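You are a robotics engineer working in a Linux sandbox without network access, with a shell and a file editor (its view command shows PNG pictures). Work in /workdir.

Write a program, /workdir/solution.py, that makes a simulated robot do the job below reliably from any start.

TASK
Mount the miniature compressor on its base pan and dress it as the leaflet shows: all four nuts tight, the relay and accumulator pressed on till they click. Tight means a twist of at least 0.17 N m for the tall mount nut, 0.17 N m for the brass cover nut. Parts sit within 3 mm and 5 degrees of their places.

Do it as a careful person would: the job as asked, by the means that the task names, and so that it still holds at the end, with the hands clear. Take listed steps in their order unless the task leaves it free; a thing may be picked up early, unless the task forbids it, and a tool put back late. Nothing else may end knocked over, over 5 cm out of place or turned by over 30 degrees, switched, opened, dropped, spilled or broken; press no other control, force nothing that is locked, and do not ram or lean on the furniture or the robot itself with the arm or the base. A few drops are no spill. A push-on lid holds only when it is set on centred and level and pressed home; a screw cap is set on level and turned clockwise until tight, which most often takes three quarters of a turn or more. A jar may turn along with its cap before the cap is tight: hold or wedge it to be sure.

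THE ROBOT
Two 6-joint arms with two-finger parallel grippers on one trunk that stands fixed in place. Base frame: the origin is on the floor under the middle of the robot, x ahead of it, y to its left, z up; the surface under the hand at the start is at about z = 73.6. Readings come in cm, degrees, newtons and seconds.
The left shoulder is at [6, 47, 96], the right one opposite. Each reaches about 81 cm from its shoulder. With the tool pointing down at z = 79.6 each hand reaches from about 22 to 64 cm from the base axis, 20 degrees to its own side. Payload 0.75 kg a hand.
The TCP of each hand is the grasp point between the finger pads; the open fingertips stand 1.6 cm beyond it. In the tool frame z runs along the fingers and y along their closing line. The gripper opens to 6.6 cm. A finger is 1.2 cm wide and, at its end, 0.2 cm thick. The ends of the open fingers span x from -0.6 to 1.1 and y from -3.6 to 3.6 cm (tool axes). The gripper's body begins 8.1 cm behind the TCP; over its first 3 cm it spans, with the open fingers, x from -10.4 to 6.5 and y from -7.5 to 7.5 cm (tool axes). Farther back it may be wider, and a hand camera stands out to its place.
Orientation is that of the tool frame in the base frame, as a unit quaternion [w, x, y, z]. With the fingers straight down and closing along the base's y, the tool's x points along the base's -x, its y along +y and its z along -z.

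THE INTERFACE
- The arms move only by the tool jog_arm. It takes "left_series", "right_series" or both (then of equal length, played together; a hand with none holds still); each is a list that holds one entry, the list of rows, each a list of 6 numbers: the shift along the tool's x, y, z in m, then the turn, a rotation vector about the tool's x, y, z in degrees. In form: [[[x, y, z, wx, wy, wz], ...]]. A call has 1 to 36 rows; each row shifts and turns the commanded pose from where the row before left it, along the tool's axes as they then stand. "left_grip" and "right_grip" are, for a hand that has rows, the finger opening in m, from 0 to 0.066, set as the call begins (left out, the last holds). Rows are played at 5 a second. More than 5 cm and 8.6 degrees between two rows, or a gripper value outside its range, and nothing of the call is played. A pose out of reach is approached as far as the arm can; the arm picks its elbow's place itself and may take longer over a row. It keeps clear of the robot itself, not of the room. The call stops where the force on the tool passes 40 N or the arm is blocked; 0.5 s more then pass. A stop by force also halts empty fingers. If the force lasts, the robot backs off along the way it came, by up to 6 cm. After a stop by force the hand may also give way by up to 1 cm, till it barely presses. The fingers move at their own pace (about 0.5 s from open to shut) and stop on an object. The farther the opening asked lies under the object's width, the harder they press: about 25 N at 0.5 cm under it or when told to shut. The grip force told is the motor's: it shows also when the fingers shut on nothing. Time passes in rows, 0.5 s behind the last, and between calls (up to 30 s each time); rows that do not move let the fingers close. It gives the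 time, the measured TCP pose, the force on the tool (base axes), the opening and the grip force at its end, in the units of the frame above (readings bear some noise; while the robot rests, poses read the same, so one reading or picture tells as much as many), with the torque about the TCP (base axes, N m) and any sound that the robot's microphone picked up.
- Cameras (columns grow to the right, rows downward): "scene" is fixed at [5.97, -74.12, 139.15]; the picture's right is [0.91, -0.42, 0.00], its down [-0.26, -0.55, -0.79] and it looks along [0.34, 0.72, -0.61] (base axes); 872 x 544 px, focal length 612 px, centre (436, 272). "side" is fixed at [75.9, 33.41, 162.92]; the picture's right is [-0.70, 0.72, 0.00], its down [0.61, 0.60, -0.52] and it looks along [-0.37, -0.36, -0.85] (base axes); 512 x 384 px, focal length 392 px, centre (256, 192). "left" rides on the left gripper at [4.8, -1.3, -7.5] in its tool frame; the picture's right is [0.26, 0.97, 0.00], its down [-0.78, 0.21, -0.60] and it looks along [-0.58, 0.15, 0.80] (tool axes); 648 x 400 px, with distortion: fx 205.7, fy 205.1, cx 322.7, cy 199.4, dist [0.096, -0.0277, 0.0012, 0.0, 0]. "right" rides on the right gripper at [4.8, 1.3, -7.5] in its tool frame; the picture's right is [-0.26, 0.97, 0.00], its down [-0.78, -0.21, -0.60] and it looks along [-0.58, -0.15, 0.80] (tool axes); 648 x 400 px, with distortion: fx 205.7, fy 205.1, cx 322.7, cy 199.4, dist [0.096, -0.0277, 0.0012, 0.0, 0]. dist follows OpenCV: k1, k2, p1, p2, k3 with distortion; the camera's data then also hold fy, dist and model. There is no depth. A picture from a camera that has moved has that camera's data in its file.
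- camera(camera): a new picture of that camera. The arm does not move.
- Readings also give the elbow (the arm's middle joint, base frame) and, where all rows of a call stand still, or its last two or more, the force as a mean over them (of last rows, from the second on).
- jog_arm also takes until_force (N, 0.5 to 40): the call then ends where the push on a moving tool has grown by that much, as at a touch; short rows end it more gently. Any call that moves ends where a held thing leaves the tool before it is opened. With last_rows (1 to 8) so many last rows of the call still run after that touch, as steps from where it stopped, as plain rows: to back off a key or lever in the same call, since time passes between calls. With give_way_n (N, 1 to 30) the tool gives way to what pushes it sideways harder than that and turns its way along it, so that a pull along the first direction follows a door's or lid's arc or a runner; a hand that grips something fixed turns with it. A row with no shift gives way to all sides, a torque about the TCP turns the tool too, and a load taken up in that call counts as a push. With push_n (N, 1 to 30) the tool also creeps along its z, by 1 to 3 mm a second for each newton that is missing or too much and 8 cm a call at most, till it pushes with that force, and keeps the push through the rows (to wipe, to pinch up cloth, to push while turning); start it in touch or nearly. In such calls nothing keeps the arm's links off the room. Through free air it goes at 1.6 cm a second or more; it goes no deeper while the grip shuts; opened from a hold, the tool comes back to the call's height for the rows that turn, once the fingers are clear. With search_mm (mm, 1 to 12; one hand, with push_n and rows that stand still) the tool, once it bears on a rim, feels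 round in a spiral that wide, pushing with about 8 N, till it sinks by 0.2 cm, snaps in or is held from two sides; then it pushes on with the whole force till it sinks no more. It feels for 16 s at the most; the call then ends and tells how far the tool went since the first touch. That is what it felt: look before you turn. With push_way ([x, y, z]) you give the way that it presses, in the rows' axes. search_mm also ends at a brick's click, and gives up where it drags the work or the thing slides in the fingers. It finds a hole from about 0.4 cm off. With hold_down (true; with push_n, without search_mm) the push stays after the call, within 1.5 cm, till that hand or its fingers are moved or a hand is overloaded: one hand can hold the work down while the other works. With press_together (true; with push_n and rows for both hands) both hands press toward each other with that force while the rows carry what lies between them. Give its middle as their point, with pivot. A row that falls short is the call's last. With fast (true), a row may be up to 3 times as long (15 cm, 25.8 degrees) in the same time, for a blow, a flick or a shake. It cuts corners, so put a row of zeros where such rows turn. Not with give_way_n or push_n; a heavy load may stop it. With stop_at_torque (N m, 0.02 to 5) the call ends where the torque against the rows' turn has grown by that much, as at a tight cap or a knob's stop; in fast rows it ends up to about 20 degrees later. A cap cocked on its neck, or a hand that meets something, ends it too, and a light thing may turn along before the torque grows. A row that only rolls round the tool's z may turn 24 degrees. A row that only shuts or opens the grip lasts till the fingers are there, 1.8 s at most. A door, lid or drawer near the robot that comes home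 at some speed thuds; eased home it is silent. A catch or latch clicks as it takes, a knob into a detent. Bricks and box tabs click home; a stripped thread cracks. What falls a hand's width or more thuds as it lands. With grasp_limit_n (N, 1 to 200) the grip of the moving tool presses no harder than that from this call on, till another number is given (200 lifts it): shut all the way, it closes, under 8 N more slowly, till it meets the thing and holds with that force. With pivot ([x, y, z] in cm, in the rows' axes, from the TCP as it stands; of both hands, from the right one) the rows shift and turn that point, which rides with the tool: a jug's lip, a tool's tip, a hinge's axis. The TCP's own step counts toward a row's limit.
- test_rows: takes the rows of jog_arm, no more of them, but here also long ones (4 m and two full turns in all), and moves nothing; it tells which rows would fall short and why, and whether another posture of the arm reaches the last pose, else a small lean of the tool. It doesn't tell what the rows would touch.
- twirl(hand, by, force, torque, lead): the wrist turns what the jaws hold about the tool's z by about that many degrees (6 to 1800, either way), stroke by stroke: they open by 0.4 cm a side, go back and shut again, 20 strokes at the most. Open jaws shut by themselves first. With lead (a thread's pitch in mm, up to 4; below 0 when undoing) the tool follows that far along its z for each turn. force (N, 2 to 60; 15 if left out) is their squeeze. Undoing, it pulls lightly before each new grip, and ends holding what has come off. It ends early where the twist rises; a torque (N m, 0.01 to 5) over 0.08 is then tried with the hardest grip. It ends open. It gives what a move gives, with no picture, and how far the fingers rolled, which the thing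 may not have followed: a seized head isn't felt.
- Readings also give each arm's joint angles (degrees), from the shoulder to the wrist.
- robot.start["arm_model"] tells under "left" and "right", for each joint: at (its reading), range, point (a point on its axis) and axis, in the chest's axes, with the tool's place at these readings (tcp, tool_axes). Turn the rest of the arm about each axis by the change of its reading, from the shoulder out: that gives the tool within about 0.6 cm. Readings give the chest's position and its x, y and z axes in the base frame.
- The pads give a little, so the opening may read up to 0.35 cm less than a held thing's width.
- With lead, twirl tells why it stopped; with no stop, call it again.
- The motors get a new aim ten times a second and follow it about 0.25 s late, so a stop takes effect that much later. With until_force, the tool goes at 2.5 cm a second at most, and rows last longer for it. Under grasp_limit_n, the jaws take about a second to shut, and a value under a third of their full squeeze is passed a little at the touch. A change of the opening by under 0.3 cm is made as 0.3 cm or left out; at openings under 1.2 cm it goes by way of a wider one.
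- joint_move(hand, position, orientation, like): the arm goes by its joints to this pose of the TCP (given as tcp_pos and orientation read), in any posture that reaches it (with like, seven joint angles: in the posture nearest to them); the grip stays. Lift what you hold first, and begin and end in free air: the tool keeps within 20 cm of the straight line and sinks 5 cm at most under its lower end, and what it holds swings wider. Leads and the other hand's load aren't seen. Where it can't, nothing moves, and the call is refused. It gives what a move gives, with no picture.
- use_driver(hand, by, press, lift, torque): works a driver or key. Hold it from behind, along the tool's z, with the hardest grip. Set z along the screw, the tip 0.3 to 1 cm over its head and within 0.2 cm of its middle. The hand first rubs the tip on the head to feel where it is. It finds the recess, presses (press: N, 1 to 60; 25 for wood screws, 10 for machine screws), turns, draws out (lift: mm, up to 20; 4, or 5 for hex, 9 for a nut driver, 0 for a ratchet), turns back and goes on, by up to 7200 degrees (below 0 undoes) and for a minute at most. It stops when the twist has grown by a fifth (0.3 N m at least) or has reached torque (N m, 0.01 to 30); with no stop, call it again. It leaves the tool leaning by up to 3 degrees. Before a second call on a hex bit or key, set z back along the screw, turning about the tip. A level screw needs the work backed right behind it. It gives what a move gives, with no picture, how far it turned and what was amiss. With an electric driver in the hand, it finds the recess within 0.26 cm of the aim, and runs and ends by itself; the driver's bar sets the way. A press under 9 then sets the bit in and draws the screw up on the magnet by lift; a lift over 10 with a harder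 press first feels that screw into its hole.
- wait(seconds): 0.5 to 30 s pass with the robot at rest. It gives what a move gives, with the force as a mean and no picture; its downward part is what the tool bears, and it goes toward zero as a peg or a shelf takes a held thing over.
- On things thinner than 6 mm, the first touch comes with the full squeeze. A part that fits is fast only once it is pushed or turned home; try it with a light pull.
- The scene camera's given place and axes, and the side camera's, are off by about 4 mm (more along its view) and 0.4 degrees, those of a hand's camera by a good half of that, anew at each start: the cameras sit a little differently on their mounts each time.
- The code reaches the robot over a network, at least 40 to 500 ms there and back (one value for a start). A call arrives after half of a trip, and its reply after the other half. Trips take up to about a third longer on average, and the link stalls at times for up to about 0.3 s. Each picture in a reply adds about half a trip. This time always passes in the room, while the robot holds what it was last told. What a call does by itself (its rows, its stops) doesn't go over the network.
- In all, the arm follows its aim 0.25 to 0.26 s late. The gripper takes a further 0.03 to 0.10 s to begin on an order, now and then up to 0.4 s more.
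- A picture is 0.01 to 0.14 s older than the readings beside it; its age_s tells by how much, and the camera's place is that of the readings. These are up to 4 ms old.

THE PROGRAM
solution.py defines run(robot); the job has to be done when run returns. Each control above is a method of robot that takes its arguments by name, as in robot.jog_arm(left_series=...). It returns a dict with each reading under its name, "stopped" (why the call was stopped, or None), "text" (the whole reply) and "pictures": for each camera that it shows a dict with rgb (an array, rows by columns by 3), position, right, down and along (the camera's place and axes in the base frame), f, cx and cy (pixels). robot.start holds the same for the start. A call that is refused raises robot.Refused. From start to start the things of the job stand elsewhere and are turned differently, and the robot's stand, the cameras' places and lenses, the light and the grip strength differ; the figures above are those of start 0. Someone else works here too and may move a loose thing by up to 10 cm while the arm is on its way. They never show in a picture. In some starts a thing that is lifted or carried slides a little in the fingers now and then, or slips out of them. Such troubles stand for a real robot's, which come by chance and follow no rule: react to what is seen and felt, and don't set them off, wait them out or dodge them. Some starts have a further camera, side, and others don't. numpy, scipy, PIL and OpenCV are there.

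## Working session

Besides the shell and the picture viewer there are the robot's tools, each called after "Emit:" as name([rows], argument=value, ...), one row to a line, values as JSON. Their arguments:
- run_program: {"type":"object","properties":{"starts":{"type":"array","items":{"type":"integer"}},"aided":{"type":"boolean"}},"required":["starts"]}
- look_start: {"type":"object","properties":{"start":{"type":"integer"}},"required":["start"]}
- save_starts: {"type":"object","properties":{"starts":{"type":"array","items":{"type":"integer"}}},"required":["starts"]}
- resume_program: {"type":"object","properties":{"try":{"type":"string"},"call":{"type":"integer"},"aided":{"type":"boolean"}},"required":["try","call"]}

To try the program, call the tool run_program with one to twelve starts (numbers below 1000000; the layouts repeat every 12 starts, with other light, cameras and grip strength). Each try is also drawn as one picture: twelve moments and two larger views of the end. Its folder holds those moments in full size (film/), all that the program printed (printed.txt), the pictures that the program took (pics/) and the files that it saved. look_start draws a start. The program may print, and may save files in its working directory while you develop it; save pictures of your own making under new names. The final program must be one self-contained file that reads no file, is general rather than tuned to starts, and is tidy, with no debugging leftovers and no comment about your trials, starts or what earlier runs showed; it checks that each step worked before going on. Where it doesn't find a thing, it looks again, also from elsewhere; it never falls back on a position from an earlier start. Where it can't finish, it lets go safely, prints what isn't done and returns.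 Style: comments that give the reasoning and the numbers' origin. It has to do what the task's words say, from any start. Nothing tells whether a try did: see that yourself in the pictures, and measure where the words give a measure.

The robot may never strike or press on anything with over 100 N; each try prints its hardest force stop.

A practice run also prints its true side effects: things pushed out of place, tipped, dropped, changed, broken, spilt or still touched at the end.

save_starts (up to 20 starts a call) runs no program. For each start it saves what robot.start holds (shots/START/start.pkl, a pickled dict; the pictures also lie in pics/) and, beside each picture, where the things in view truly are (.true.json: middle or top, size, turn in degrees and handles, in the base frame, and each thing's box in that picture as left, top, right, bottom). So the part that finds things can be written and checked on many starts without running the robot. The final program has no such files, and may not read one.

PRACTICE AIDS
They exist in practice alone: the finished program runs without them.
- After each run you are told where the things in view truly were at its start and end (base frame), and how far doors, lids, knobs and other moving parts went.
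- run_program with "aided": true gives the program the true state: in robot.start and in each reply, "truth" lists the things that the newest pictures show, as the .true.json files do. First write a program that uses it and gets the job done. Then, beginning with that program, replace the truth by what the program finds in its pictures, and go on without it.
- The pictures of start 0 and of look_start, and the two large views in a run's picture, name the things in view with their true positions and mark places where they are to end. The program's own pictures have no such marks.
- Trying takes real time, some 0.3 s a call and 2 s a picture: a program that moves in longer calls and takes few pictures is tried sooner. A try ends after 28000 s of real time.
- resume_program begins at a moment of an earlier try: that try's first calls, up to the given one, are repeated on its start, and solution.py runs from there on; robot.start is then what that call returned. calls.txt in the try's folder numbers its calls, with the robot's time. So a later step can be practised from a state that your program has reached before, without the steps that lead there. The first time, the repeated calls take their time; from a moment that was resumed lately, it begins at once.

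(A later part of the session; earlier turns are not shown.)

```bash
cd /workdir && cat src/70_hands.py
```

```text
# ---------------------------------------------------------------------------------------------
# Going about the room, looking at things, taking them and setting them down.
# ---------------------------------------------------------------------------------------------

# Joint angles that hold a hand high and to its own side, out of the other's way.
PARK = np.array([-10.0, -15.0, 100.0, 0.0, 95.0, 0.0])
# Joint angles from which a hand's camera overlooks the table from 20 cm or more above it. Every
# joint varies among them, so that the calibration can tell the joints' errors apart.
OUTLOOKS = np.array([[25, -10, 105, 0, 80, 20], [15, -5, 115, 22, 48, 65], [45, 19, 71, -15, 100, 124],
                     [45, 16, 88, 20, 52, 75], [55, 28, 52, -8, 108, 45], [58, 27, 74, -32, 88, 15],
                     [26, 18, 79, 18, 95, -55], [52, 14, 80, -15, 62, -75], [55, 10, 104, -45, 66, -105],
                     [35, -15, 122, 5, 40, -145]], float)
# The least support of a fit that is believed. A wrong pose seldom gets more from near.
BELIEVED = 0.33


def joint_line(a, b):
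    """Rows from one posture to another, at about 15 cm a second."""
    count = math.ceil(np.abs((b - a) / [3.0, 3.0, 4.0, 5.0, 5.0, 7.0]).max())
    return [a + share * (b - a) for share in eased(count)]


class Hands:
    def __init__(self, robot):
        self.robot, self.room = robot, Room()
        self.arms = [Arm(robot, hand) for hand in HANDS]

    def other(self, arm):
        return self.arms[arm is self.arms[0]]

    # Going about

    def way_to(self, arm, goal):
        """Joint readings along the lowest arch to the goal that keeps clear of everything. Low,
        because a part may slip from the fingers."""
        space = Space(self.room, [arm.held])
        load = [solid.at(arm.hold) for solid in arm.held.shape.solids] if arm.held else []
        ends = [arm.q, goal]
        margin = min(1.5, 0.7 * min(space.clearance(arm.tool_at(q), arm.opening, load) for q in ends) - 0.1)
        for lift in (0, 2, 4, 7, 10, 14, 19, 25):
            vias = [arm.joints_for(shifted(arm.tool_at(q), UP * max(0.0, min(
                lift, lift + min(arm.tool_at(end)[2, 3] for end in ends) - arm.tool_at(q)[2, 3]))), strict=False)
                for q in ends]
            vias = np.clip(vias, np.maximum(JOINT_LOW, [-180] * 4 + [15, -180]) - 3, JOINT_HIGH + 3)
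            way = [q for a, b in zip([arm.q, *vias], [*vias, goal]) if np.abs(b - a).max() > 0.3 for q in joint_line(a, b)]
            if all(space.clearance(arm.tool_at(q), arm.opening, load) > margin for q in way):
                return way or [goal]
        raise Trouble("no free way for the %s hand" % arm.hand)

    def go(self, arm, way, **options):
        if not arm.command_known:
            arm.restate(arm.command)
        if arm.follow(way, **options)["stopped"]:
            raise Trouble("the %s hand was stopped on its way" % arm.hand)

    def park(self, arm):
        if np.abs(arm.q - PARK).max() > 5:
            self.go(arm, self.way_to(arm, PARK))

    def travel(self, arm, T):
        self.park(self.other(arm))
        self.go(arm, self.way_to(arm, np.clip(arm.joints_for(T, strict=False), JOINT_LOW - 5, JOINT_HIGH + 3)))

    # Looking

    def survey(self):
        """Pictures of the whole table, from one hand after the other. Both begin and end parked."""
        views = []
        for arm in self.arms:
            for outlook in OUTLOOKS:
                self.go(arm, joint_line(arm.q, outlook) + [outlook] * 2, opening=FULLY_OPEN)
                views.append(arm.look())
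            self.go(arm, joint_line(arm.q, PARK))
        return views

    def explore(self):
        """Calibrate the arms and find everything."""
        for arm in self.arms:
            arm.restate(PARK)
        room, views = Room(), self.survey()
        features = [Features(view) for view in views]
        for gate in (8, 1, 0.4):
            spots = calibrate(self.arms, features, gate)
        room.board = find_board(views, spots)
        room.pan = find_pan(room, views)
        room.clutter = find_clutter(room, spots)
        find_parts(room, views)
        self.room = room

    def take_stock(self, refuted=()):
        """Look over the table again, and find anew whatever is no longer in its place."""
        room = self.room
        for arm in self.arms:
            self.park(arm)
        views = self.survey()
        if self.refit(room.pan, views, SLIDING).support < BELIEVED:
            room.move(room.pan, find_pan(room, views).T)
        for part in room.loose():
            if Fit(part.shape, part.T, nearest_sights(room, part.kind, part.at, views, part)).refine(LOOSE).support < BELIEVED:
                room.parts.remove(part)
        find_parts(room, views, refuted)

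    def viewpoints(self, arm, centre, distance, subject):
        """(strain, tool pose, line of sight) for poses from which this hand's camera sees centre."""
        space, options = Space(self.room), []
        screens = [solid.at(thing.T) for thing in self.room.things([subject]) for solid in thing.shape.solids]
        outward = rot_z(heading(centre - arm.chain.shoulder))
        for lean, roll, off_axis in itertools.product((0, 25, 50), range(-135, 136, 45), (5, 30)):
            R = outward @ rot_y(180 - lean) @ rot_z(roll)
            sight = R @ rot_y(-off_axis)[:, 2]
            eye = centre - distance * sight
            tool = pose(R, eye - R @ arm.mount[:3, 3])
            cost = strain(arm, tool)
            if (cost < math.inf and sight[2] < -0.45 and space.clearance(tool, FULLY_OPEN) > 1.5
                    and not (subject and hidden(centre[None], eye, screens, 0.0)[0])):
                options.append((cost, tool, sight))
        return options

    def look_round(self, centre, subject=None, count=3, distance=15.0, arm=None):
        """Pictures of a place from sides as different as the hand can reach."""
        arm = arm or min(self.arms, key=lambda arm: norm(centre - arm.chain.shoulder))
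        for farther in (0, 4, 9, 16):
            options = self.viewpoints(arm, centre, distance + farther, subject)
            if len(options) >= count + 2:
                break
        if not options:
            raise Trouble("no place from which to look")
        chosen = max(itertools.combinations(options[::1 + len(options) // 22], min(count, len(options))),
                     key=lambda group: min((norm(a[2] - b[2]) for a, b in itertools.combinations(group, 2)), default=0)
                     - 0.05 * sum(option[0] for option in group))
        tools, views = [option[1] for option in chosen], []
        while tools:
            tools.sort(key=lambda tool: -np.abs(arm.joints_for(tool) - arm.q).sum())
            self.travel(arm, tools.pop())
            if arm.opening < FULLY_OPEN - 0.3:
                arm.set_opening(FULLY_OPEN)
            views.append(arm.look())
        return views

    def refit(self, thing, views, spread, reach=0.45, axes=np.eye(3)):
        """A thing's fit near where it is thought to be. Other edges may mimic its own, so a fit
        farther off has to be clearly the better one."""
        sights = self.room.sights(views, thing)
        fit = Fit(thing.shape, thing.T, sights).refine(spread, 0.15, axes)
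        moved = Fit(thing.shape, thing.T, sights).search(np.minimum(reach, 2 * np.array(spread[:3])), 0.15, axes)
        distance = norm(moved.T[:3, 3] - thing.at)
        if distance and moved.refine(spread, 0.15, axes).support > fit.support + 0.15 * distance:
            fit = moved
        log("  refit", thing.kind.name if thing.kind else "pan", (fit.T[:3, 3] - thing.at) @ axes, rotvec(fit.T[:3, :3] @ thing.T[:3, :3].T) @ axes, fit.support, fit.count, snap(fit))
        return fit

    def inspect(self, part):
        """Look at a loose part from near, to know just how it rests. Returns whether it is there."""
        kind, place = part.kind, apply(part.T, part.kind.middle)
        views = self.look_round(place, part, 4, 11.5 + 1.5 * kind.span)
        sights = self.room.sights(views, part)
        if kind is COMPRESSOR:
            fit = fit_compressor(Fit(CORE, part.T, sights).search((0.9, 0.9, 0), 0.3).refine(LOOSE))
        else:
            fit = max(fit_part(self.room, kind, place, 0.9, sights), Fit(part.shape, part.T, sights).refine(LOOSE),
                      key=lambda fit: fit.gain)
        log("INSPECT", kind.name, fit.T[:3, 3], fit.T[:3, 3] - part.at, angle(fit.T[:3, 2], UP), fit.support, fit.gain, snap(fit), keep(self, part, views), truth(self, kind, fit.T[:3, 3]))
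        if fit.support < BELIEVED:
            return False
        # What stands nearly flat stands quite flat.
        flat = self.room.board.axis * np.sign(fit.T[2, 2])
        part.T = pose(swing(fit.T[:3, 2], flat) @ fit.T[:3, :3], fit.T[:3, 3]) if angle(fit.T[:3, 2], flat) < 7 else fit.T
        return True

    def locate(self, kind, part=None):
        """A loose part of a kind, seen from near: the given one, unless it is gone."""
        refuted = []
        for _ in range(5):
            part = part or min(self.room.loose(kind), key=lambda part: norm(part.at - self.room.pan.at), default=None)
            if part and self.inspect(part):
                return part
            if part:
                self.room.parts.remove(part)
                refuted.append(part.at)
            self.take_stock(refuted)
            part = None
        raise Trouble("no loose %s was found" % kind.name)

    def check_grip(self, arm):
        # The pads give by 1 to 2 mm.
        if abs(arm.opening + 0.15 - arm.held.kind.width(arm.hold)) > 0.45:
            raise Trouble("the %s is not in the fingers" % arm.held.kind.name)

    def check_hold(self, arm):
        """See how the part sits in the fingers, since it may slide at any time. Returns the view."""
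        self.check_grip(arm)
        part, view = arm.held, arm.look()
        part.T = view.tool @ arm.hold
        fit = self.refit(part, [view], [0.3, 0.05, 0.3, 2, 8, 2], 0.6, view.tool[:3, :3])
        if fit.support < BELIEVED:
            raise Trouble("the %s does not sit in the fingers as it should" % part.kind.name)
        # One picture misjudges the part's distance by up to 2 mm and its tilt by up to 5 degrees.
        # So while nothing has slid, these are kept as the part was taken.
        sight, shift = unit(part.at - view.eye), fit.T[:3, 3] - part.at
        slid = norm(np.cross(shift, sight)) > 0.15 or angle(fit.T[:3, 2], part.axis) > 6
        if not slid:
            arm.depth_error = shift @ sight
        part.T = pose((fit if slid or part.kind is COMPRESSOR else part).T[:3, :3], fit.T[:3, 3] - arm.depth_error * sight)
        arm.hold = inverse(view.tool) @ part.T
        log("  hold", slid, part.at, angle(part.axis, UP), truth(self, part.kind, part.at))
        return view

    # Taking and setting down

    def close_in(self, arm, tool, standoff):
        """Bring the open fingers round a thing, correcting once half way in."""
        arm.glide(backed_off(tool, 0.55 * standoff), 0.8)
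        arm.settle(backed_off(tool, 0.55 * standoff), within=0.15, within_height=0.4)
        arm.glide(shifted(tool, 0.1 * UP), 0.5)
        arm.settle(tool, within=0.1, within_height=0.15)
        log("  take miss", arm.miss(tool))

    def take(self, arm, part, stance, hold):
        kind, tool = part.kind, stance.best_tool(arm, hold)[1]
        grip = inverse(part.T) @ tool
        arm.set_opening(opening_for(kind, hold))
        self.travel(arm, backed_off(tool, kind.standoff))
        fit = self.refit(part, [arm.look()], [0.3, 0.3, 0.03, 0.3, 0.3, 2])
        if fit.support < BELIEVED or norm(fit.T[:3, 3] - part.at) > 0.8:
            raise Trouble("the %s is not where it was" % kind.name)
        part.T = fit.T
        self.close_in(arm, part.T @ grip, kind.standoff)
        arm.held, arm.hold, arm.depth_error = part, inverse(arm.tool) @ part.T, 0.0
        arm.hold[1, 3] = 0.0
        arm.set_opening(0.0, grasp_limit_n=8 if kind.rubber else 200)
        arm.glide(shifted(arm.tool, 2.0 * UP), 0.5)
        self.check_hold(arm)

    def let_go(self, arm, slack=1.4):
        """Open the fingers and draw them back."""
        part, tool = arm.held, arm.tool
        part.T, arm.held = tool @ arm.hold, None
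        arm.rest()
        arm.set_opening(min(FULLY_OPEN, arm.opening + 0.15 + slack))
        arm.glide(backed_off(tool, part.kind.standoff), 0.6)

    def set_down(self, arm, stance):
        tool = stance.best_tool(arm, arm.hold, 10)[1]
        if tool is None:
            raise Trouble("the %s has turned in the fingers" % arm.held.kind.name)
        self.travel(arm, shifted(tool, 2.0 * UP))
        arm.glide(shifted(tool, 0.7 * UP), 0.5)
        height = arm.lower(tool, PAD, -1.0)
        log("  set down", height)
        self.let_go(arm)

    def free_spots(self, part):
        """Places with room round them, on the board or on the table by its left end: some that
        both hands reach, and some near each."""
        room, span = self.room, part.kind.span
        own = np.array(slab(np.arange(-12, 12.1, 1.5), np.arange(-33, 48.1, 1.5), [0]))
        on_board = (np.abs(own[:, :2]) < BOARD_HALF - span - 1).all(1)
        spots = apply(room.board.T, own)
        spots[:, 2] = room.ground(spots)
        points = np.vstack([room.clutter] + [apply(thing.T, thing.shape.skin) for thing in room.things([part, room.board])]
                           + [apply(room.board.T, ring(1.3, 0, 8, HOLDER))])
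        free = np.minimum(spatial.cKDTree(points[:, :2]).query(spots[:, :2])[0], room.leeway(spots, room.workplace) + 2) - span
        usable = (free > 2.2) & (on_board | (own[:, 1] > BOARD_HALF[1] + span + 4))
        reaches = np.array([np.linalg.norm((spots - arm.chain.shoulder)[:, :2], axis=1) for arm in self.arms])
        chosen = []
        for reach in (reaches.max(0), *reaches):
            # The arms are handiest from 40 to 54 cm before their shoulders.
            worth = np.where(usable, np.minimum(free, 5.0) + 1.5 * on_board - 0.5 * np.maximum(0, np.abs(reach - 47) - 7), -np.inf)
            for _ in range(3):
                for spot in chosen:
                    worth[np.linalg.norm(spots - spot, axis=1) < 4] = -np.inf
                if worth.max() > -np.inf:
                    chosen.append(spots[worth.argmax()])
        return chosen

    def stops(self, part, lying):
        """Stances in which a part can be set down on its way. The accumulator cannot stand."""
        kind, space = part.kind, Space(self.room, [part])
        if lying:
            rests = [pose(rot_z(yaw) @ rot_y(90), kind.radius * UP) for yaw in range(0, 360, 45) if kind.radius < 2]
        else:
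            rests = [pose(rot_z(yaw), -kind.foot) for yaw in range(0, 360, 30 if kind is COMPRESSOR else 360) if kind is not ACCUMULATOR]
        return [Stance(kind, pose(self.room.board.T[:3, :3], spot) @ rest, space, self.arms)
                for spot in self.free_spots(part) for rest in rests]

    def next_leg(self, part, goals=None):
        """(start, arm, hold, end) of the next move toward one of the goals; without goals, to any
        free spot. A part is laid on its side, where it may roll, only if nothing else will do."""
        start = Stance(part.kind, part.T, Space(self.room, [] if part.kind is COMPRESSOR else [part]), self.arms)
        stops = []
        for lying in (False, True):
            stops += self.stops(part, lying)
            leg = cheapest_route(start, goals or stops, stops)
            if leg:
                log("LEG", part.kind.name, part.at, leg[0].hand, leg[1][:3, 2], "goal" if leg[2] in (goals or ()) else "stop", leg[2].T[:3, 3], leg[2].T[:3, 2], "cpu", time.process_time())
                return (start, *leg)
        raise Trouble("no way to bring the %s to its place" % part.kind.name)

    def empty_hand(self, arm):
        """After trouble: put down what the hand still holds."""
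        part = arm.held
        if part and arm.opening < 0.5:
            self.room.parts.remove(part)
            arm.held = None
        elif part:
            for lying in (False, True):
                costs = {stop: stop.best_tool(arm, arm.hold, 10)[0] for stop in self.stops(part, lying)}
                if min(costs.values(), default=math.inf) < math.inf:
                    return self.set_down(arm, min(costs, key=costs.get))
            # It cannot rest as it is held, so it is let go just above the board and found again.
            spot = min(self.free_spots(part), key=lambda spot: abs(norm(spot - arm.chain.shoulder) - 52))
            tool = pose(rot_z(heading(spot - arm.chain.shoulder)) @ rot_y(180), spot + 2 * UP)
            self.travel(arm, shifted(tool, (part.kind.span + 3) * UP))
            arm.lower(tool, PAD)
            self.let_go(arm)
```

```bash
cd /workdir && cat src/80_assembly.py
```

```text
# ---------------------------------------------------------------------------------------------
# The leaflet's steps.
# ---------------------------------------------------------------------------------------------

class Step:
    """One part's way into its seat, which is given in the frame of the pan or of the compressor.
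    entry is the height above the seat at which part and seat first meet, catch that at which the
    part waits to be screwed or pressed home. aside keeps it off the centre stud on its way down."""

    def __init__(self, kind, on_pan, seat, entry, catch=0.0, most_lean=35, aside=(0, 0, 0)):
        self.kind, self.on_pan, self.seat = kind, on_pan, pose(None, seat)
        self.entry, self.catch, self.most_lean, self.aside = entry, catch, most_lean, np.array(aside)


STUDS = STUD_CIRCLE + FEET
STEPS = [*[Step(MOUNT, True, stud + 2.1 * UP, 4.5) for stud in STUDS],
         Step(COMPRESSOR, True, STUD_CIRCLE + 3.1 * UP, 2.6, most_lean=56),
         *[Step(BUSH, True, stud + 4.1 * UP, 2.4) for stud in STUDS],
         *[Step(TALL_NUT, True, stud + 6.2 * UP, 0.8, 0.55, most_lean=2) for stud in STUDS],
         Step(ACCUMULATOR, False, (*SOCKET, 6.4), 1.05, 0.15, most_lean=56),
         Step(PROTECTOR, False, (*POCKET, 8.8), 0.65, most_lean=25, aside=(0, -0.6, 0)),
         Step(RELAY, False, (*POST, 8.85), 0.7, 0.46, most_lean=25, aside=(0, 0.6, 0)),
         Step(COVER, False, (0, 0, 9.3), 2.1),
         Step(BRASS_NUT, False, (0, 0, 11.6), 0.8, 0.5, most_lean=2)]
# Where the pan can be gripped (along its front rim and by its studs), and the middle of its weight.
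PAN_HANDLES = np.vstack([slab([0.15 - PAN_HALF[0]], range(-9, 6, 2), [PAN_RIM + 0.25]), STUDS + 3.0 * UP])
PAN_MIDDLE = np.array([0, 1.5, 0])
HOVER = 2.2          # the height above the entry from which a seat is last looked at
ROLL_END = 160.0     # the wrist's roll is used this far either way
TIGHT = 0.28         # N m: the task's 0.17, with a margin for the wrist's friction of up to 0.05
# Where the fingertips press on a part that clicks home: their height on it, and their opening.
PRESS_POINTS = {RELAY: (1.05, 0.8), ACCUMULATOR: (2.9, 1.2)}


class Job(Hands):
    def __init__(self, robot):
        super().__init__(robot)
        self.sighted = None    # the arm that has last seen a seat from near, and the seat's owner

    # The pan's place. A nut can be turned only with the tool upright, which an arm manages to
    # about 59 cm from its shoulder, and so the pan has to be drawn nearer.

    def reach_to_spare(self, T):
        """For the pan at T, how much farther the better placed arm could reach over its studs."""
        nuts = apply(T, [*(STUDS + 6.2 * UP), STUD_CIRCLE + 14.7 * UP])
        wrists = nuts + (WRIST_TO_TCP + 2 + HOVER + 1) * UP
        return max(60.0 - np.linalg.norm(wrists - arm.chain.shoulder, axis=1).max() for arm in self.arms)

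    def in_the_way(self, workplace):
        return [part for part in self.room.loose()
                if self.room.leeway(apply(part.T, part.shape.skin), workplace).min() < (-0.5 if part.kind is COMPRESSOR else 0)]

    def skew(self, handle, workplace):
        """How far askew the pan would arrive if drawn by this handle. Its middle swings in behind
        the handle like a trailer; 8 cm is the radius at which a plate of its size rubs."""
        T = self.room.pan.T
        lever, way = T[:3, :3] @ ((handle - PAN_MIDDLE) * [1, 1, 0]), apply(workplace, handle) - apply(T, handle)
        before = math.radians(wrap(heading(way) - heading(lever)))
        after = 2 * math.atan(math.tan(before / 2) * math.exp(-norm(way) * norm(lever) / (8 ** 2 + norm(lever) ** 2)))
        return abs(rotvec(inverse(workplace) @ T)[2] + math.degrees(before - after))

    def choose_workplace(self):
        """The place in reach that takes the least drawing and clearing. The pan's skids may overhang
        the board's front edge by a few cm, and it has to pass the holder that is fixed on the board."""
        room = self.room
        if self.reach_to_spare(room.pan.T) > 0:
            return room.pan.T
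        places = [room.board.T @ pose(None, place) for place in slab(np.arange(-8, 4.1), np.arange(-4, 23.1), [0])]
        places = [T for T in places if self.reach_to_spare(T) > 1.0]
        if not places:
            raise Trouble("the board has no place for the pan within reach")
        return min(places, key=lambda T: 0.6 * norm(T[:3, 3] - room.pan.at) + 2 * sum(part.kind.span for part in self.in_the_way(T))
                   + 0.3 * min(self.skew(handle, T) for handle in PAN_HANDLES))

    def clear_way(self):
        for _ in range(12):
            parts = self.in_the_way(self.room.workplace)
            if not parts:
                return
            part = self.locate(parts[0].kind, parts[0])
            if part in self.in_the_way(self.room.workplace):
                start, arm, hold, stop = self.next_leg(part)
                self.take(arm, part, start, hold)
                self.set_down(arm, stop)
        raise Trouble("the pan's way could not be cleared")

    def pan_grips(self):
        """(cost, arm, tool pose, way) for the grips by which the pan can be drawn to the workplace."""
        pan, space = self.room.pan, Space(self.room)
        for own in PAN_HANDLES:
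            handle = apply(pan.T, own)
            way = apply(self.room.workplace, own) - handle

            def extra_cost(arm, tool):
                if own[2] < 3.0 and abs(tool[:3, 1] @ pan.T[:3, 0]) < 0.99:
                    return math.inf
                # Across the fingers' closing line only friction holds.
                return 3 * (1 - (tool[:3, 1] @ unit(way)) ** 2) + strain(arm, shifted(tool, way))

            stance = Stance(HANDLE, pose(pan.T[:3, :3], handle), space, self.arms, slack=1.8, extra_cost=extra_cost)
            for arm, costs in zip(self.arms, stance.costs):
                cost, tool = stance.best_tool(arm, HANDLE.holds[costs.argmin()])
                yield cost + self.skew(own, self.room.workplace) / 4, arm, tool, way

    def draw_pan(self):
        cost, arm, tool, way = min(self.pan_grips(), key=lambda grip: grip[0])
        if cost == math.inf:
            raise Trouble("the pan is out of reach")
        pan = self.room.pan
        grip = inverse(pan.T) @ tool
        log("DRAW", cost, arm.hand, apply(grip, PAD), tool[:3, 2], way)
        self.sight(arm, pan)
        tool = shifted(pan.T @ grip, -0.25 * UP)
        arm.set_opening(2.4)
        self.travel(arm, backed_off(tool, 5))
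        self.close_in(arm, tool, 5)
        arm.set_opening(0.0, grasp_limit_n=200)
        # It slides at about 17 N, for which the soft joints need some 4 cm of lead. The lead is
        # kept in the joints' own terms, from how far they still trail.
        lead, count = np.zeros(6), math.ceil(norm(way) / 1.5)
        for number in range(1, count + 5):
            goal = arm.joints_for(shifted(tool, min(1, number / count) * way), strict=False)
            start, end = arm.command, goal + GRAVITY_LEAD * gravity_loads(goal) + arm.trim + lead
            if arm.opening < 0.1 or arm.play([start + share * (end - start) for share in np.linspace(0.2, 1, 5)])["stopped"]:
                break
            lead += 0.6 * (goal - arm.q)
            log("   drawn", arm.miss(tool), arm.force, arm.opening)
            if arm.miss(tool) @ unit(way) > norm(way) - 0.3:
                break
        self.room.move(pan, shifted(pan.T, arm.miss(tool) * [1, 1, 0]))
        arm.rest()
        arm.set_opening(2.4)
        arm.glide(backed_off(arm.tool, 6), 0.6)
        self.sighted = None

    def bring_pan_near(self):
        self.room.workplace = self.choose_workplace()
        log("WORKPLACE", apply(inverse(self.room.board.T), self.room.workplace[:3, 3]), [part.kind.name for part in self.in_the_way(self.room.workplace)])
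        for _ in range(4):
            if self.reach_to_spare(self.room.pan.T) > 0:
                self.room.workplace = self.room.pan.T
                return
            self.clear_way()
            self.draw_pan()
            self.take_stock()
            log("PAN", apply(inverse(self.room.board.T), self.room.pan.at), rotvec(inverse(self.room.board.T) @ self.room.pan.T), self.reach_to_spare(self.room.pan.T))
        raise Trouble("the pan could not be drawn into reach")

    # Seating a part

    def sight(self, arm, parent):
        """Look at the pan or the compressor with the arm that is to work on it: what is left of that
        arm's errors is then the same in the looking and in the doing."""
        if self.sighted != (arm, parent):
            on_pan = parent is self.room.pan
            views = self.look_round(apply(parent.T, STUD_CIRCLE + 5 * UP if on_pan else 7 * UP), None, 4, 18, arm)
            fit = self.refit(parent, views, [0.4, 0.4, 0.2, 0.3, 0.3, 2])
            if fit.support < BELIEVED:
                self.take_stock()
                raise Trouble("the pan is not where it was")
            self.room.move(parent, fit.T)
            self.sighted = arm, parent

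    def goal(self, step, part, parent):
        def roll_used(arm, tool):
            return abs(MIRROR[arm.hand] * arm.joints_for(tool)[5] + ROLL_END) / 20 if step.most_lean < 5 else 0

        return Stance(part.kind, parent.T @ step.seat, Space(self.room, [part]), self.arms, step.entry + HOVER,
                      step.most_lean, 0.9, roll_used)

    def fetch(self, step, parent):
        """Get a part for this step into a hand that can seat it, by way of the board if it has to
        change hands or be turned over. Returns that arm."""
        part = None
        for _ in range(6):
            part = self.locate(step.kind, part)
            goal = self.goal(step, part, parent)
            start, arm, hold, end = self.next_leg(part, [goal])
            if end is goal:
                self.sight(arm, parent)
            self.take(arm, part, start, hold)
            if end is goal:
                return arm
            self.set_down(arm, end)
        raise Trouble("the %s does not get nearer to its place" % step.kind.name)

    def insert(self, arm, step, parent):
        """Lower the held part as far as it goes without force. Returns the tool's pose with the part
        right home, and the part's foot in the tool frame."""
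        part = arm.held
        tool = self.goal(step, part, parent).best_tool(arm, arm.hold, 4 if step.most_lean < 5 else 12)[1]
        if tool is None:
            raise Trouble("the %s has turned in the fingers" % part.kind.name)
        above = parent.T[:3, :3] @ step.aside + (step.entry + HOVER) * UP
        self.travel(arm, shifted(tool, above))
        for _ in range(3):
            fit = self.refit(parent, [self.check_hold(arm)], [0.04, 0.04, 0.02, 0.05, 0.05, 0.2])
            if fit.count > 60 and fit.support < BELIEVED:
                raise Trouble("the seat of the %s is not where it was" % part.kind.name)
            seat = (fit if fit.count > 60 else parent).T @ step.seat
            if part.kind is not COMPRESSOR:
                seat[:3, :3] = swing(part.axis, seat[:3, 2] * np.sign(part.axis[2])) @ part.T[:3, :3]
            tool = seat @ inverse(arm.hold)
            foot = apply(inverse(tool), seat[:3, 3] + part.kind.foot)
            arm.glide(shifted(tool, (step.entry + 0.45) * UP), 0.5)
            arm.settle(shifted(tool, (step.entry + 0.35) * UP), foot)
            log("  above", arm.miss(tool, foot), truth(self, part.kind, part.at))
            height = arm.lower(tool, foot)
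            log("  lowered", arm.miss(tool, foot), arm.force, truth(self, part.kind, part.at))
            if height > min(step.catch + 0.3, step.entry - 0.35):
                arm.roll(0, 1, push_n=9, search_mm=2.5, push_way=(-arm.tool[2, :3]).tolist())
                height = arm.miss(tool, foot)[2]
                log("  searched", arm.miss(tool, foot), arm.force, truth(self, part.kind, part.at))
            self.check_grip(arm)
            if height < step.catch + 0.3 and norm(arm.miss(tool, foot)[:2]) < 0.45:
                return shifted(tool, arm.miss(tool, foot) * [0.5, 0.5, 0]), foot
            arm.rest()
            arm.glide(shifted(arm.tool, (step.entry + 1.0 - height) * UP), 0.5)
        raise Trouble("the %s does not go into its seat" % part.kind.name)

    def confirm(self, arm, part, step, parent):
        """See that the part sits where it should, and note it as mounted."""
        seat = parent.T @ step.seat
        part.T = seat
        fit = self.refit(part, [arm.look()], [0.2, 0.2, 0.1, 4, 4, 1])
        if fit.support < BELIEVED or norm(fit.T[:3, 3] - part.at) > 0.25 or angle(fit.T[:3, 2], part.axis) > 5:
            views = self.look_round(apply(seat, part.kind.middle), part, 4, 14, arm)
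            self.room.move(parent, self.refit(parent, views, [0.2, 0.2, 0.1, 0.2, 0.2, 1]).T)
            part.T = parent.T @ step.seat
            fit = self.refit(part, views, LOOSE)
            if fit.support < BELIEVED or norm(fit.T[:3, 3] - part.at) > 0.3 or angle(fit.T[:3, 2], part.axis) > 8:
                part.T = fit.T
                raise Trouble("the %s does not sit in its place" % part.kind.name)
        part.parent = parent

    # Pressing home

    def press_till_click(self, arm, tool, point, pushes, clicks):
        for push in pushes:
            stopped = arm.press(tool, point, push)["stopped"]
            log("   press", push, arm.miss(tool, point), arm.force, arm.clicks)
            if stopped or arm.clicks > clicks:
                break

    def press_from_above(self, part, seat, clicks):
        """Press on the part's top with the fingertips. They can push harder than a grip, which
        slips at 25 N, and leave the part free to stand straight. Returns the arm that did it."""
        height, opening = PRESS_POINTS[part.kind]
        tip = np.array([PAD[0], 0, FINGERTIP])
        stance = Stance(part.kind, seat, Space(self.room, [part]), self.arms, slack=opening - 2 * part.kind.radius)
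        arm = self.sighted[0]
        cost, tool = min((stance.best_tool(arm, pose(rot_y(180 + lean), tip) @ pose(None, -height * UP))
                          for lean in (0, -8, 8)), key=lambda option: option[0])
        if tool is None:
            raise Trouble("the %s cannot be pressed from above" % part.kind.name)
        self.travel(arm, shifted(tool, 3 * UP))
        arm.set_opening(opening)
        arm.glide(shifted(tool, (part.kind.height / 2 - height + 0.5) * UP), 0.5)
        arm.settle(shifted(tool, (part.kind.height / 2 - height + 0.4) * UP), tip)
        arm.lower(tool, tip)
        self.press_till_click(arm, tool, tip, (15, 20, 24, 28, 31, 34), clicks)
        arm.rest()
        arm.glide(shifted(tool, 3.5 * UP), 0.5)
        arm.set_opening(3.5)

    # Screwing on

    def roll_to(self, arm, roll, wait=0, **options):
        return arm.roll(roll - MIRROR[arm.hand] * arm.command[5], wait, **options)

    def start_thread(self, arm, tool, foot):
        """Turn the nut under a light push, then try whether it holds against a light pull."""
        arm.press(tool, foot, 4)
        self.roll_to(arm, ROLL_END, pace=12)
        start = arm.tool
        log("  turned", arm.miss(tool, foot), arm.force, arm.moment, truth(self, arm.held.kind, arm.held.at))
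        for rise in (0.5, 0.9, 1.3):
            arm.glide(shifted(start, rise * UP), 0.3, free=False)
            log("  pulled", arm.miss(start), arm.force, truth(self, arm.held.kind, arm.held.at))
            if arm.force[2] < -6:
                return True
        return False

    def tighten(self, arm, kind, seat):
        """Run the nut down with a light grip, which slips at 0.1 N m, then pull it tight with the
        full grip, a degree at a time: the wrist winds up by 0.15 N m for each."""
        wide, origin = 2 * kind.radius + 0.7, np.zeros(3)
        tool = pose(swing(arm.tool[:3, 2], -seat[:3, 2]) @ arm.tool[:3, :3], seat[:3, 3] + (kind.height / 2 + 0.7) * UP)
        snug = False
        for stroke in range(14):
            self.roll_to(arm, -ROLL_END, 3, opening=wide)
            # The thread's pitch is 1 mm, and 5 turns are left after the first.
            aim = pose(swing(arm.tool[:3, 2], tool[:3, 2]) @ arm.tool[:3, :3], tool[:3, 3] + max(0.0, 0.4 - 0.09 * stroke) * UP)
            arm.settle(aim, origin, 0.12, 0.2)
            arm.rest(aim)
            log("  stroke", stroke, arm.miss(aim, origin), arm.force, truth(self, kind, seat[:3, 3]))
            arm.roll(0, 5, opening=0.0, grasp_limit_n=200 if snug else 7)
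            if abs(arm.opening + 0.1 - 2 * kind.radius) > 0.4:
                break
            for _ in range(25 if snug else 0):
                arm.roll(0.7 if arm.moment[2] > 0.1 else 1.5)
                log("   twist", arm.q[5], arm.moment)
                if arm.moment[2] > TIGHT:
                    return True
            stopped = self.roll_to(arm, ROLL_END, 2 if snug else 0, grasp_limit_n=7, stop_at_torque=0.08)["stopped"]
            snug = bool(stopped) or arm.moment[2] > 0.07 or stroke > 6
            log("   ran", arm.q[5], arm.moment, arm.opening, stopped)
        return False

    # The steps

    def mount(self, step):
        room = self.room
        parent = room.pan if step.on_pan else next(part for part in room.parts if part.kind is COMPRESSOR)
        arm = self.fetch(step, parent)
        part, clicks = arm.held, arm.clicks
        tool, foot = self.insert(arm, step, parent)
        if part.kind in (TALL_NUT, BRASS_NUT):
            if not self.start_thread(arm, tool, foot):
                raise Trouble("the %s does not take the thread" % part.kind.name)
            arm.rest()
            arm.held, part.T = None, parent.T @ step.seat
            tight = self.tighten(arm, part.kind, part.T)
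            arm.rest()
            arm.set_opening(2 * part.kind.radius + 0.7)
            arm.glide(backed_off(arm.tool, 3.5), 0.6)
            if not tight:
                raise Trouble("the %s does not get tight" % part.kind.name)
        elif part.kind in PRESS_POINTS:
            self.press_till_click(arm, tool, foot, (10, 14, 18), clicks)
            self.let_go(arm, 0.9)
            self.press_from_above(part, parent.T @ step.seat, clicks)
            if arm.clicks == clicks:
                raise Trouble("the %s did not click" % part.kind.name)
        else:
            self.let_go(arm, 0.9)
        self.confirm(arm, part, step, parent)
        log("MOUNTED", part.kind.name, part.at, truth(self, part.kind, part.at))

    def attempt(self, action, *arguments):
        """Do something; after trouble, empty the hands and begin it again from a fresh look."""
        for tries_left in range(5, -1, -1):
            try:
                for arm in self.arms:
                    self.empty_hand(arm)
                return action(*arguments)
            except (Trouble, self.robot.Refused) as trouble:
                log("TROUBLE", trouble)
                self.sighted = None
                if not tries_left:
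                    raise Trouble(trouble) from trouble

    def withdraw(self):
        for arm in self.arms:
            if self.room.pan:
                self.park(arm)


def run(robot):
    job, done = Job(robot), 0
    try:
        job.attempt(job.explore)
        job.attempt(job.bring_pan_near)
        for step in STEPS:
            job.attempt(job.mount, step)
            done += 1
        print("The compressor is mounted and dressed.")
    except Trouble as trouble:
        print("Stopped, as %s. Not mounted: %s." % (trouble, ", ".join(step.kind.name for step in STEPS[done:])))
    try:
        job.attempt(job.withdraw)
    except Trouble as trouble:
        print("The hands could not be parked, as %s." % trouble)
```

```bash
cd /workdir && cat dev/devlib.py dev/main.py lg snaps.py showtrue.py rep.py; ls runs | tail -8
```

```text
import pickle, time, os, sys
np.set_printoptions(suppress=True, precision=2, linewidth=200)
def dump_views(views, name='views.pkl', **extra):
    out = []
    for v in views:
        out.append(dict(hand=v.arm.hand, told=v.told, opening=v.opening, png=cv2.imencode('.png', v.rgb)[1], focal=v.focal, centre=v.centre, dist=v.dist, mount=v.arm.mount, errors=v.arm.errors))
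    pickle.dump(dict(views=out, **extra), open(name, 'wb'))
def load_views(name):
    D = pickle.load(open(name, 'rb')); arms = {}; views = []
    for d in D['views']:
        h = d['hand']
        if h not in arms:
            a = arms[h] = Arm.__new__(Arm); a.hand = h; a.chain = Chain(h, [6, -47 * MIRROR[h], 96]); a.mount = d['mount']; a.set_errors(d['errors'])
        arms[h].opening = d['opening']
        views.append(View(arms[h], dict(rgb=cv2.imdecode(d['png'], 1), f=d['focal'][0], fy=d['focal'][1], cx=d['centre'][0] + .5, cy=d['centre'][1] + .5, dist=d['dist']), d['told']))
    return [arms[h] for h in HANDS if h in arms], views, D
LOG = None
def log(*a):
    s = ' '.join(f'{x:.2f}' if isinstance(x, (float, np.floating)) else str(x) for x in a)
    if LOG: LOG.write(s + '\n'); LOG.flush()
    else: print(s)
def overlay(fit, size=240, radius=None, centre=None, raw=False):
    ims=[]
    c = fit.T[:3,3] if centre is None else apply(fit.T, centre)
    radius = radius or 1.3*np.linalg.norm(np.vstack([s.corners for s in fit.shape.solids]), axis=1).max()
    for s in fit.sights:
        v=s.view; d=c-v.eye; z=unit(d); x=unit(np.cross(z,UP+[1e-3,0,0])); y=np.cross(z,x)
        a=np.linspace(-radius,radius,size); X,Y=np.meshgrid(a,a)
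        im=cv2.remap(v.rgb,v.project(c+X[...,None]*x+Y[...,None]*y).astype(np.float32),None,cv2.INTER_CUBIC)[...,::-1]
        im=(255*(im/255.)**0.75).astype(np.uint8).copy()
        o=Outline(s,fit.shape,fit.T)
        if o.count and not raw:
            g,cl=o.nearest_edges(0.02); r=o.points-v.eye; r=r/(r@z)[:,None]*norm(d)
            for p,ok in zip(r,(cl>0.3)&(abs(g)<0.02+0.7*o.pixel)):
                cv2.circle(im,(int((p@x/radius+1)/2*(size-1)*16),int((p@y/radius+1)/2*(size-1)*16)),14,(0,255,0) if ok else (255,0,255),-1,cv2.LINE_AA,4)
        ims.append(im)
    return ims
class Logged:
    """Wraps the robot: counts and logs calls."""
    def __init__(self, robot, n=0): self._r=robot; self.start=robot.start; self.Refused=robot.Refused; self.n=n; self.last=robot.start
    def __getstate__(self): return dict(n=self.n)
    def __setstate__(self, s): self.n=s['n']
    def __getattr__(self, name):
        if name.startswith('_'): raise AttributeError(name)
        def call(**kw):
            try: r=getattr(self._r,name)(**kw)
            except self._r.Refused as e: log('   REFUSED',name,str(e)[:300]); raise
            self.n+=1
            if name!='camera':
                self.last=r
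                hs=[kw['hand']] if 'hand' in kw else [h for h in HANDS if h+'_series' in kw]
                extra=[l for l in r['text'].split('\n') if l and not l.startswith(('left_','right_','clock','chest'))]
                for h in hs: log('     #',self.n,name,h[0],len(kw.get(h+'_series',[[]])[0]),{k:v for k,v in kw.items() if k not in(h+'_series','hand','position','orientation','like')} or '',r['clock'],r[h+'_tcp_pos'],'F',r[h+'_force'],'w',r[h+'_gripper_width'],r[h+'_grip_force'],r['stopped'] or '',' | '.join(extra)[:400])
            return r
        return call
SNAPS=[0]
def snap(fit):
    SNAPS[0]+=1; os.makedirs('snap',exist_ok=True)
    big=fit.shape is COMPRESSOR.shape
    ims=overlay(fit,360 if big or fit.shape is PAN else 200,10 if big else None,[0,0,4] if big else None)
    if ims: cv2.imwrite(f'snap/{SNAPS[0]:03d}.jpg',np.hstack(ims[:4]))
    return f'snap{SNAPS[0]}'
class _P(pickle.Pickler):
    def persistent_id(self,o):
        if isinstance(o,type) and globals().get(o.__name__) is o: return o.__name__
        if type(o) is Kind: return next(k for k,v in globals().items() if v is o)
        if type(o) is Shape: return next((k if v is o else k+'.shape' for k,v in globals().items() if v is o or (type(v) is Kind and v.shape is o)),None)
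class _U(pickle.Unpickler):
    def persistent_load(self,k): return eval(k)
def checkpoint(job,name):
    _P(open(f'ck_{job.robot.n}.pkl','wb')).dump(job); log('CHECKPOINT',name,job.robot.n,'cpu',time.process_time())
def restore(path,robot=None):
    job=_U(open(path,'rb')).load()
    if robot: job.robot.__init__(robot,job.robot.n)
    return job
TNAMES={'tall nut':'mount nut','rubber mount':'rubber mount','red bush':'bush','relay':'relay','brass nut':'brass','protector':'protector','cover':'terminal','compressor':'miniature','accumulator':'accum','base pan':'base pan'}
def truth(J,kind,p):
    t=[t for t in getattr(J.robot,'last',{}).get('truth',[]) if TNAMES[kind.name] in t['name']]
    if not t: return ''
    t=min(t,key=lambda t:norm(np.array(t['centre'])-p)); return f"TRUE {t['handles'][0] if 'handles' in t else t['centre']} y{t['yaw']:.0f} t{t['tilt']}"
KEEP=True
def keep(J,part,views):
    if KEEP:
        import io
        b=io.BytesIO(); _P(b).dump((J.room,part)); os.makedirs('close',exist_ok=True); dump_views(views,f'close/{SNAPS[0]:03d}.pkl',room=b.getvalue(),truth=J.robot.last.get('truth'))
    return ''
def run(robot):
    global LOG; LOG=open('log.txt','w')
    import traceback
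    if RESUME: job=restore('/workdir/runs/'+RESUME,robot)
    else: job=Job(Logged(robot)); job.next=0
    todo=[('explore',),('bring_pan_near',)]+[('mount',s) for s in STEPS]
    try:
        while job.next<min(UPTO,len(todo)):
            t=todo[job.next]
            if job.next not in SKIP: job.attempt(getattr(job,t[0]),*t[1:])
            job.next+=1
            checkpoint(job,str(job.next))
        print('DONE',job.robot.n,job.robot.last['clock'],time.process_time())
    except Trouble as t: print('GAVE UP',job.next,t); log('GAVE UP',t)
    except Exception: print(traceback.format_exc()[-600:]); log(traceback.format_exc()); return
    job.attempt(job.withdraw)
#!/bin/bash
# lg RUN [from] [to]: the log without clutter
sed -e 's/[a-z]* joints allow[^]]*\]//' -e 's/^     #/#/' -e 's/jog_arm/j/' -e 's/\(\.[0-9][0-9][0-9]\)[0-9]*/\1/g' -e 's/  */ /g' /workdir/runs/$1/log.txt | awk -v a=${2:-0} -v b=${3:-99999} '/^# /{n=$2} n>=a&&n<=b'
import sys,cv2,glob,numpy as np
d=glob.glob(f'/workdir/runs/{sys.argv[1]}')[0]; fs=sorted(glob.glob(d+'/snap/*.jpg'))
if len(sys.argv)>2:
    want=set()
    for a in sys.argv[2:]:
        lo,_,hi=a.partition('-'); want|=set(range(int(lo),int(hi or lo)+1))
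    fs=[f for f in fs if int(f[-7:-4]) in want]
W=1600; out=np.zeros((2400,W,3),np.uint8); x=y=h=0; wm=0
for f in fs:
    im=cv2.imread(f); cv2.putText(im,f[-7:-4],(2,14),0,0.5,(0,255,255))
    if x+im.shape[1]>W: x=0; y+=h; h=0
    if y+im.shape[0]>2400: break
    out[y:y+im.shape[0],x:x+im.shape[1]]=im; x+=im.shape[1]; h=max(h,im.shape[0]); wm=max(wm,x)
cv2.imwrite('/workdir/v/a.png',out[:y+h,:wm])
import json,sys,glob
for s in sys.argv[1:]:
    seen={}
    for f in sorted(glob.glob(f'shots/{s}/pics/*.true.json')):
        d=json.load(open(f))
        for k in d:
            if k not in('time_s','things'): print(k,d[k])
        for t in d['things']:
            t=dict(t); t.pop('box',None)
            seen[(t['name'],tuple(t.get('centre',t.get('top',[]))))]=t
    print('== start',s)
    for k in sorted(seen): 
        t=seen[k]; print('  ',t.pop('name'),*[f'{a}={b}' for a,b in t.items()])
def rep(f,a,b,n=1):
    import glob
    f=glob.glob(f'/workdir/src/{f}*')[0] if '/' not in f else '/workdir/'+f
    s=open(f).read()
    assert s.count(a)==n or (n==0 and a in s),(f,s.count(a),a)
    open(f,'w').write(s.replace(a,b))
def cut(f,a,z,b):
    import glob
    f=glob.glob(f'/workdir/src/{f}*')[0] if '/' not in f else '/workdir/'+f
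    s=open(f).read(); assert s.count(a)==1,(f,s.count(a),a)
    i=s.index(a); j=s.index(z,i+1) if z else len(s)
    open(f,'w').write(s[:i]+b+s[j:])
022_start7
023_start7
024_start7
025_start7
026_start0
026_start1
026_start7
026_start9
```

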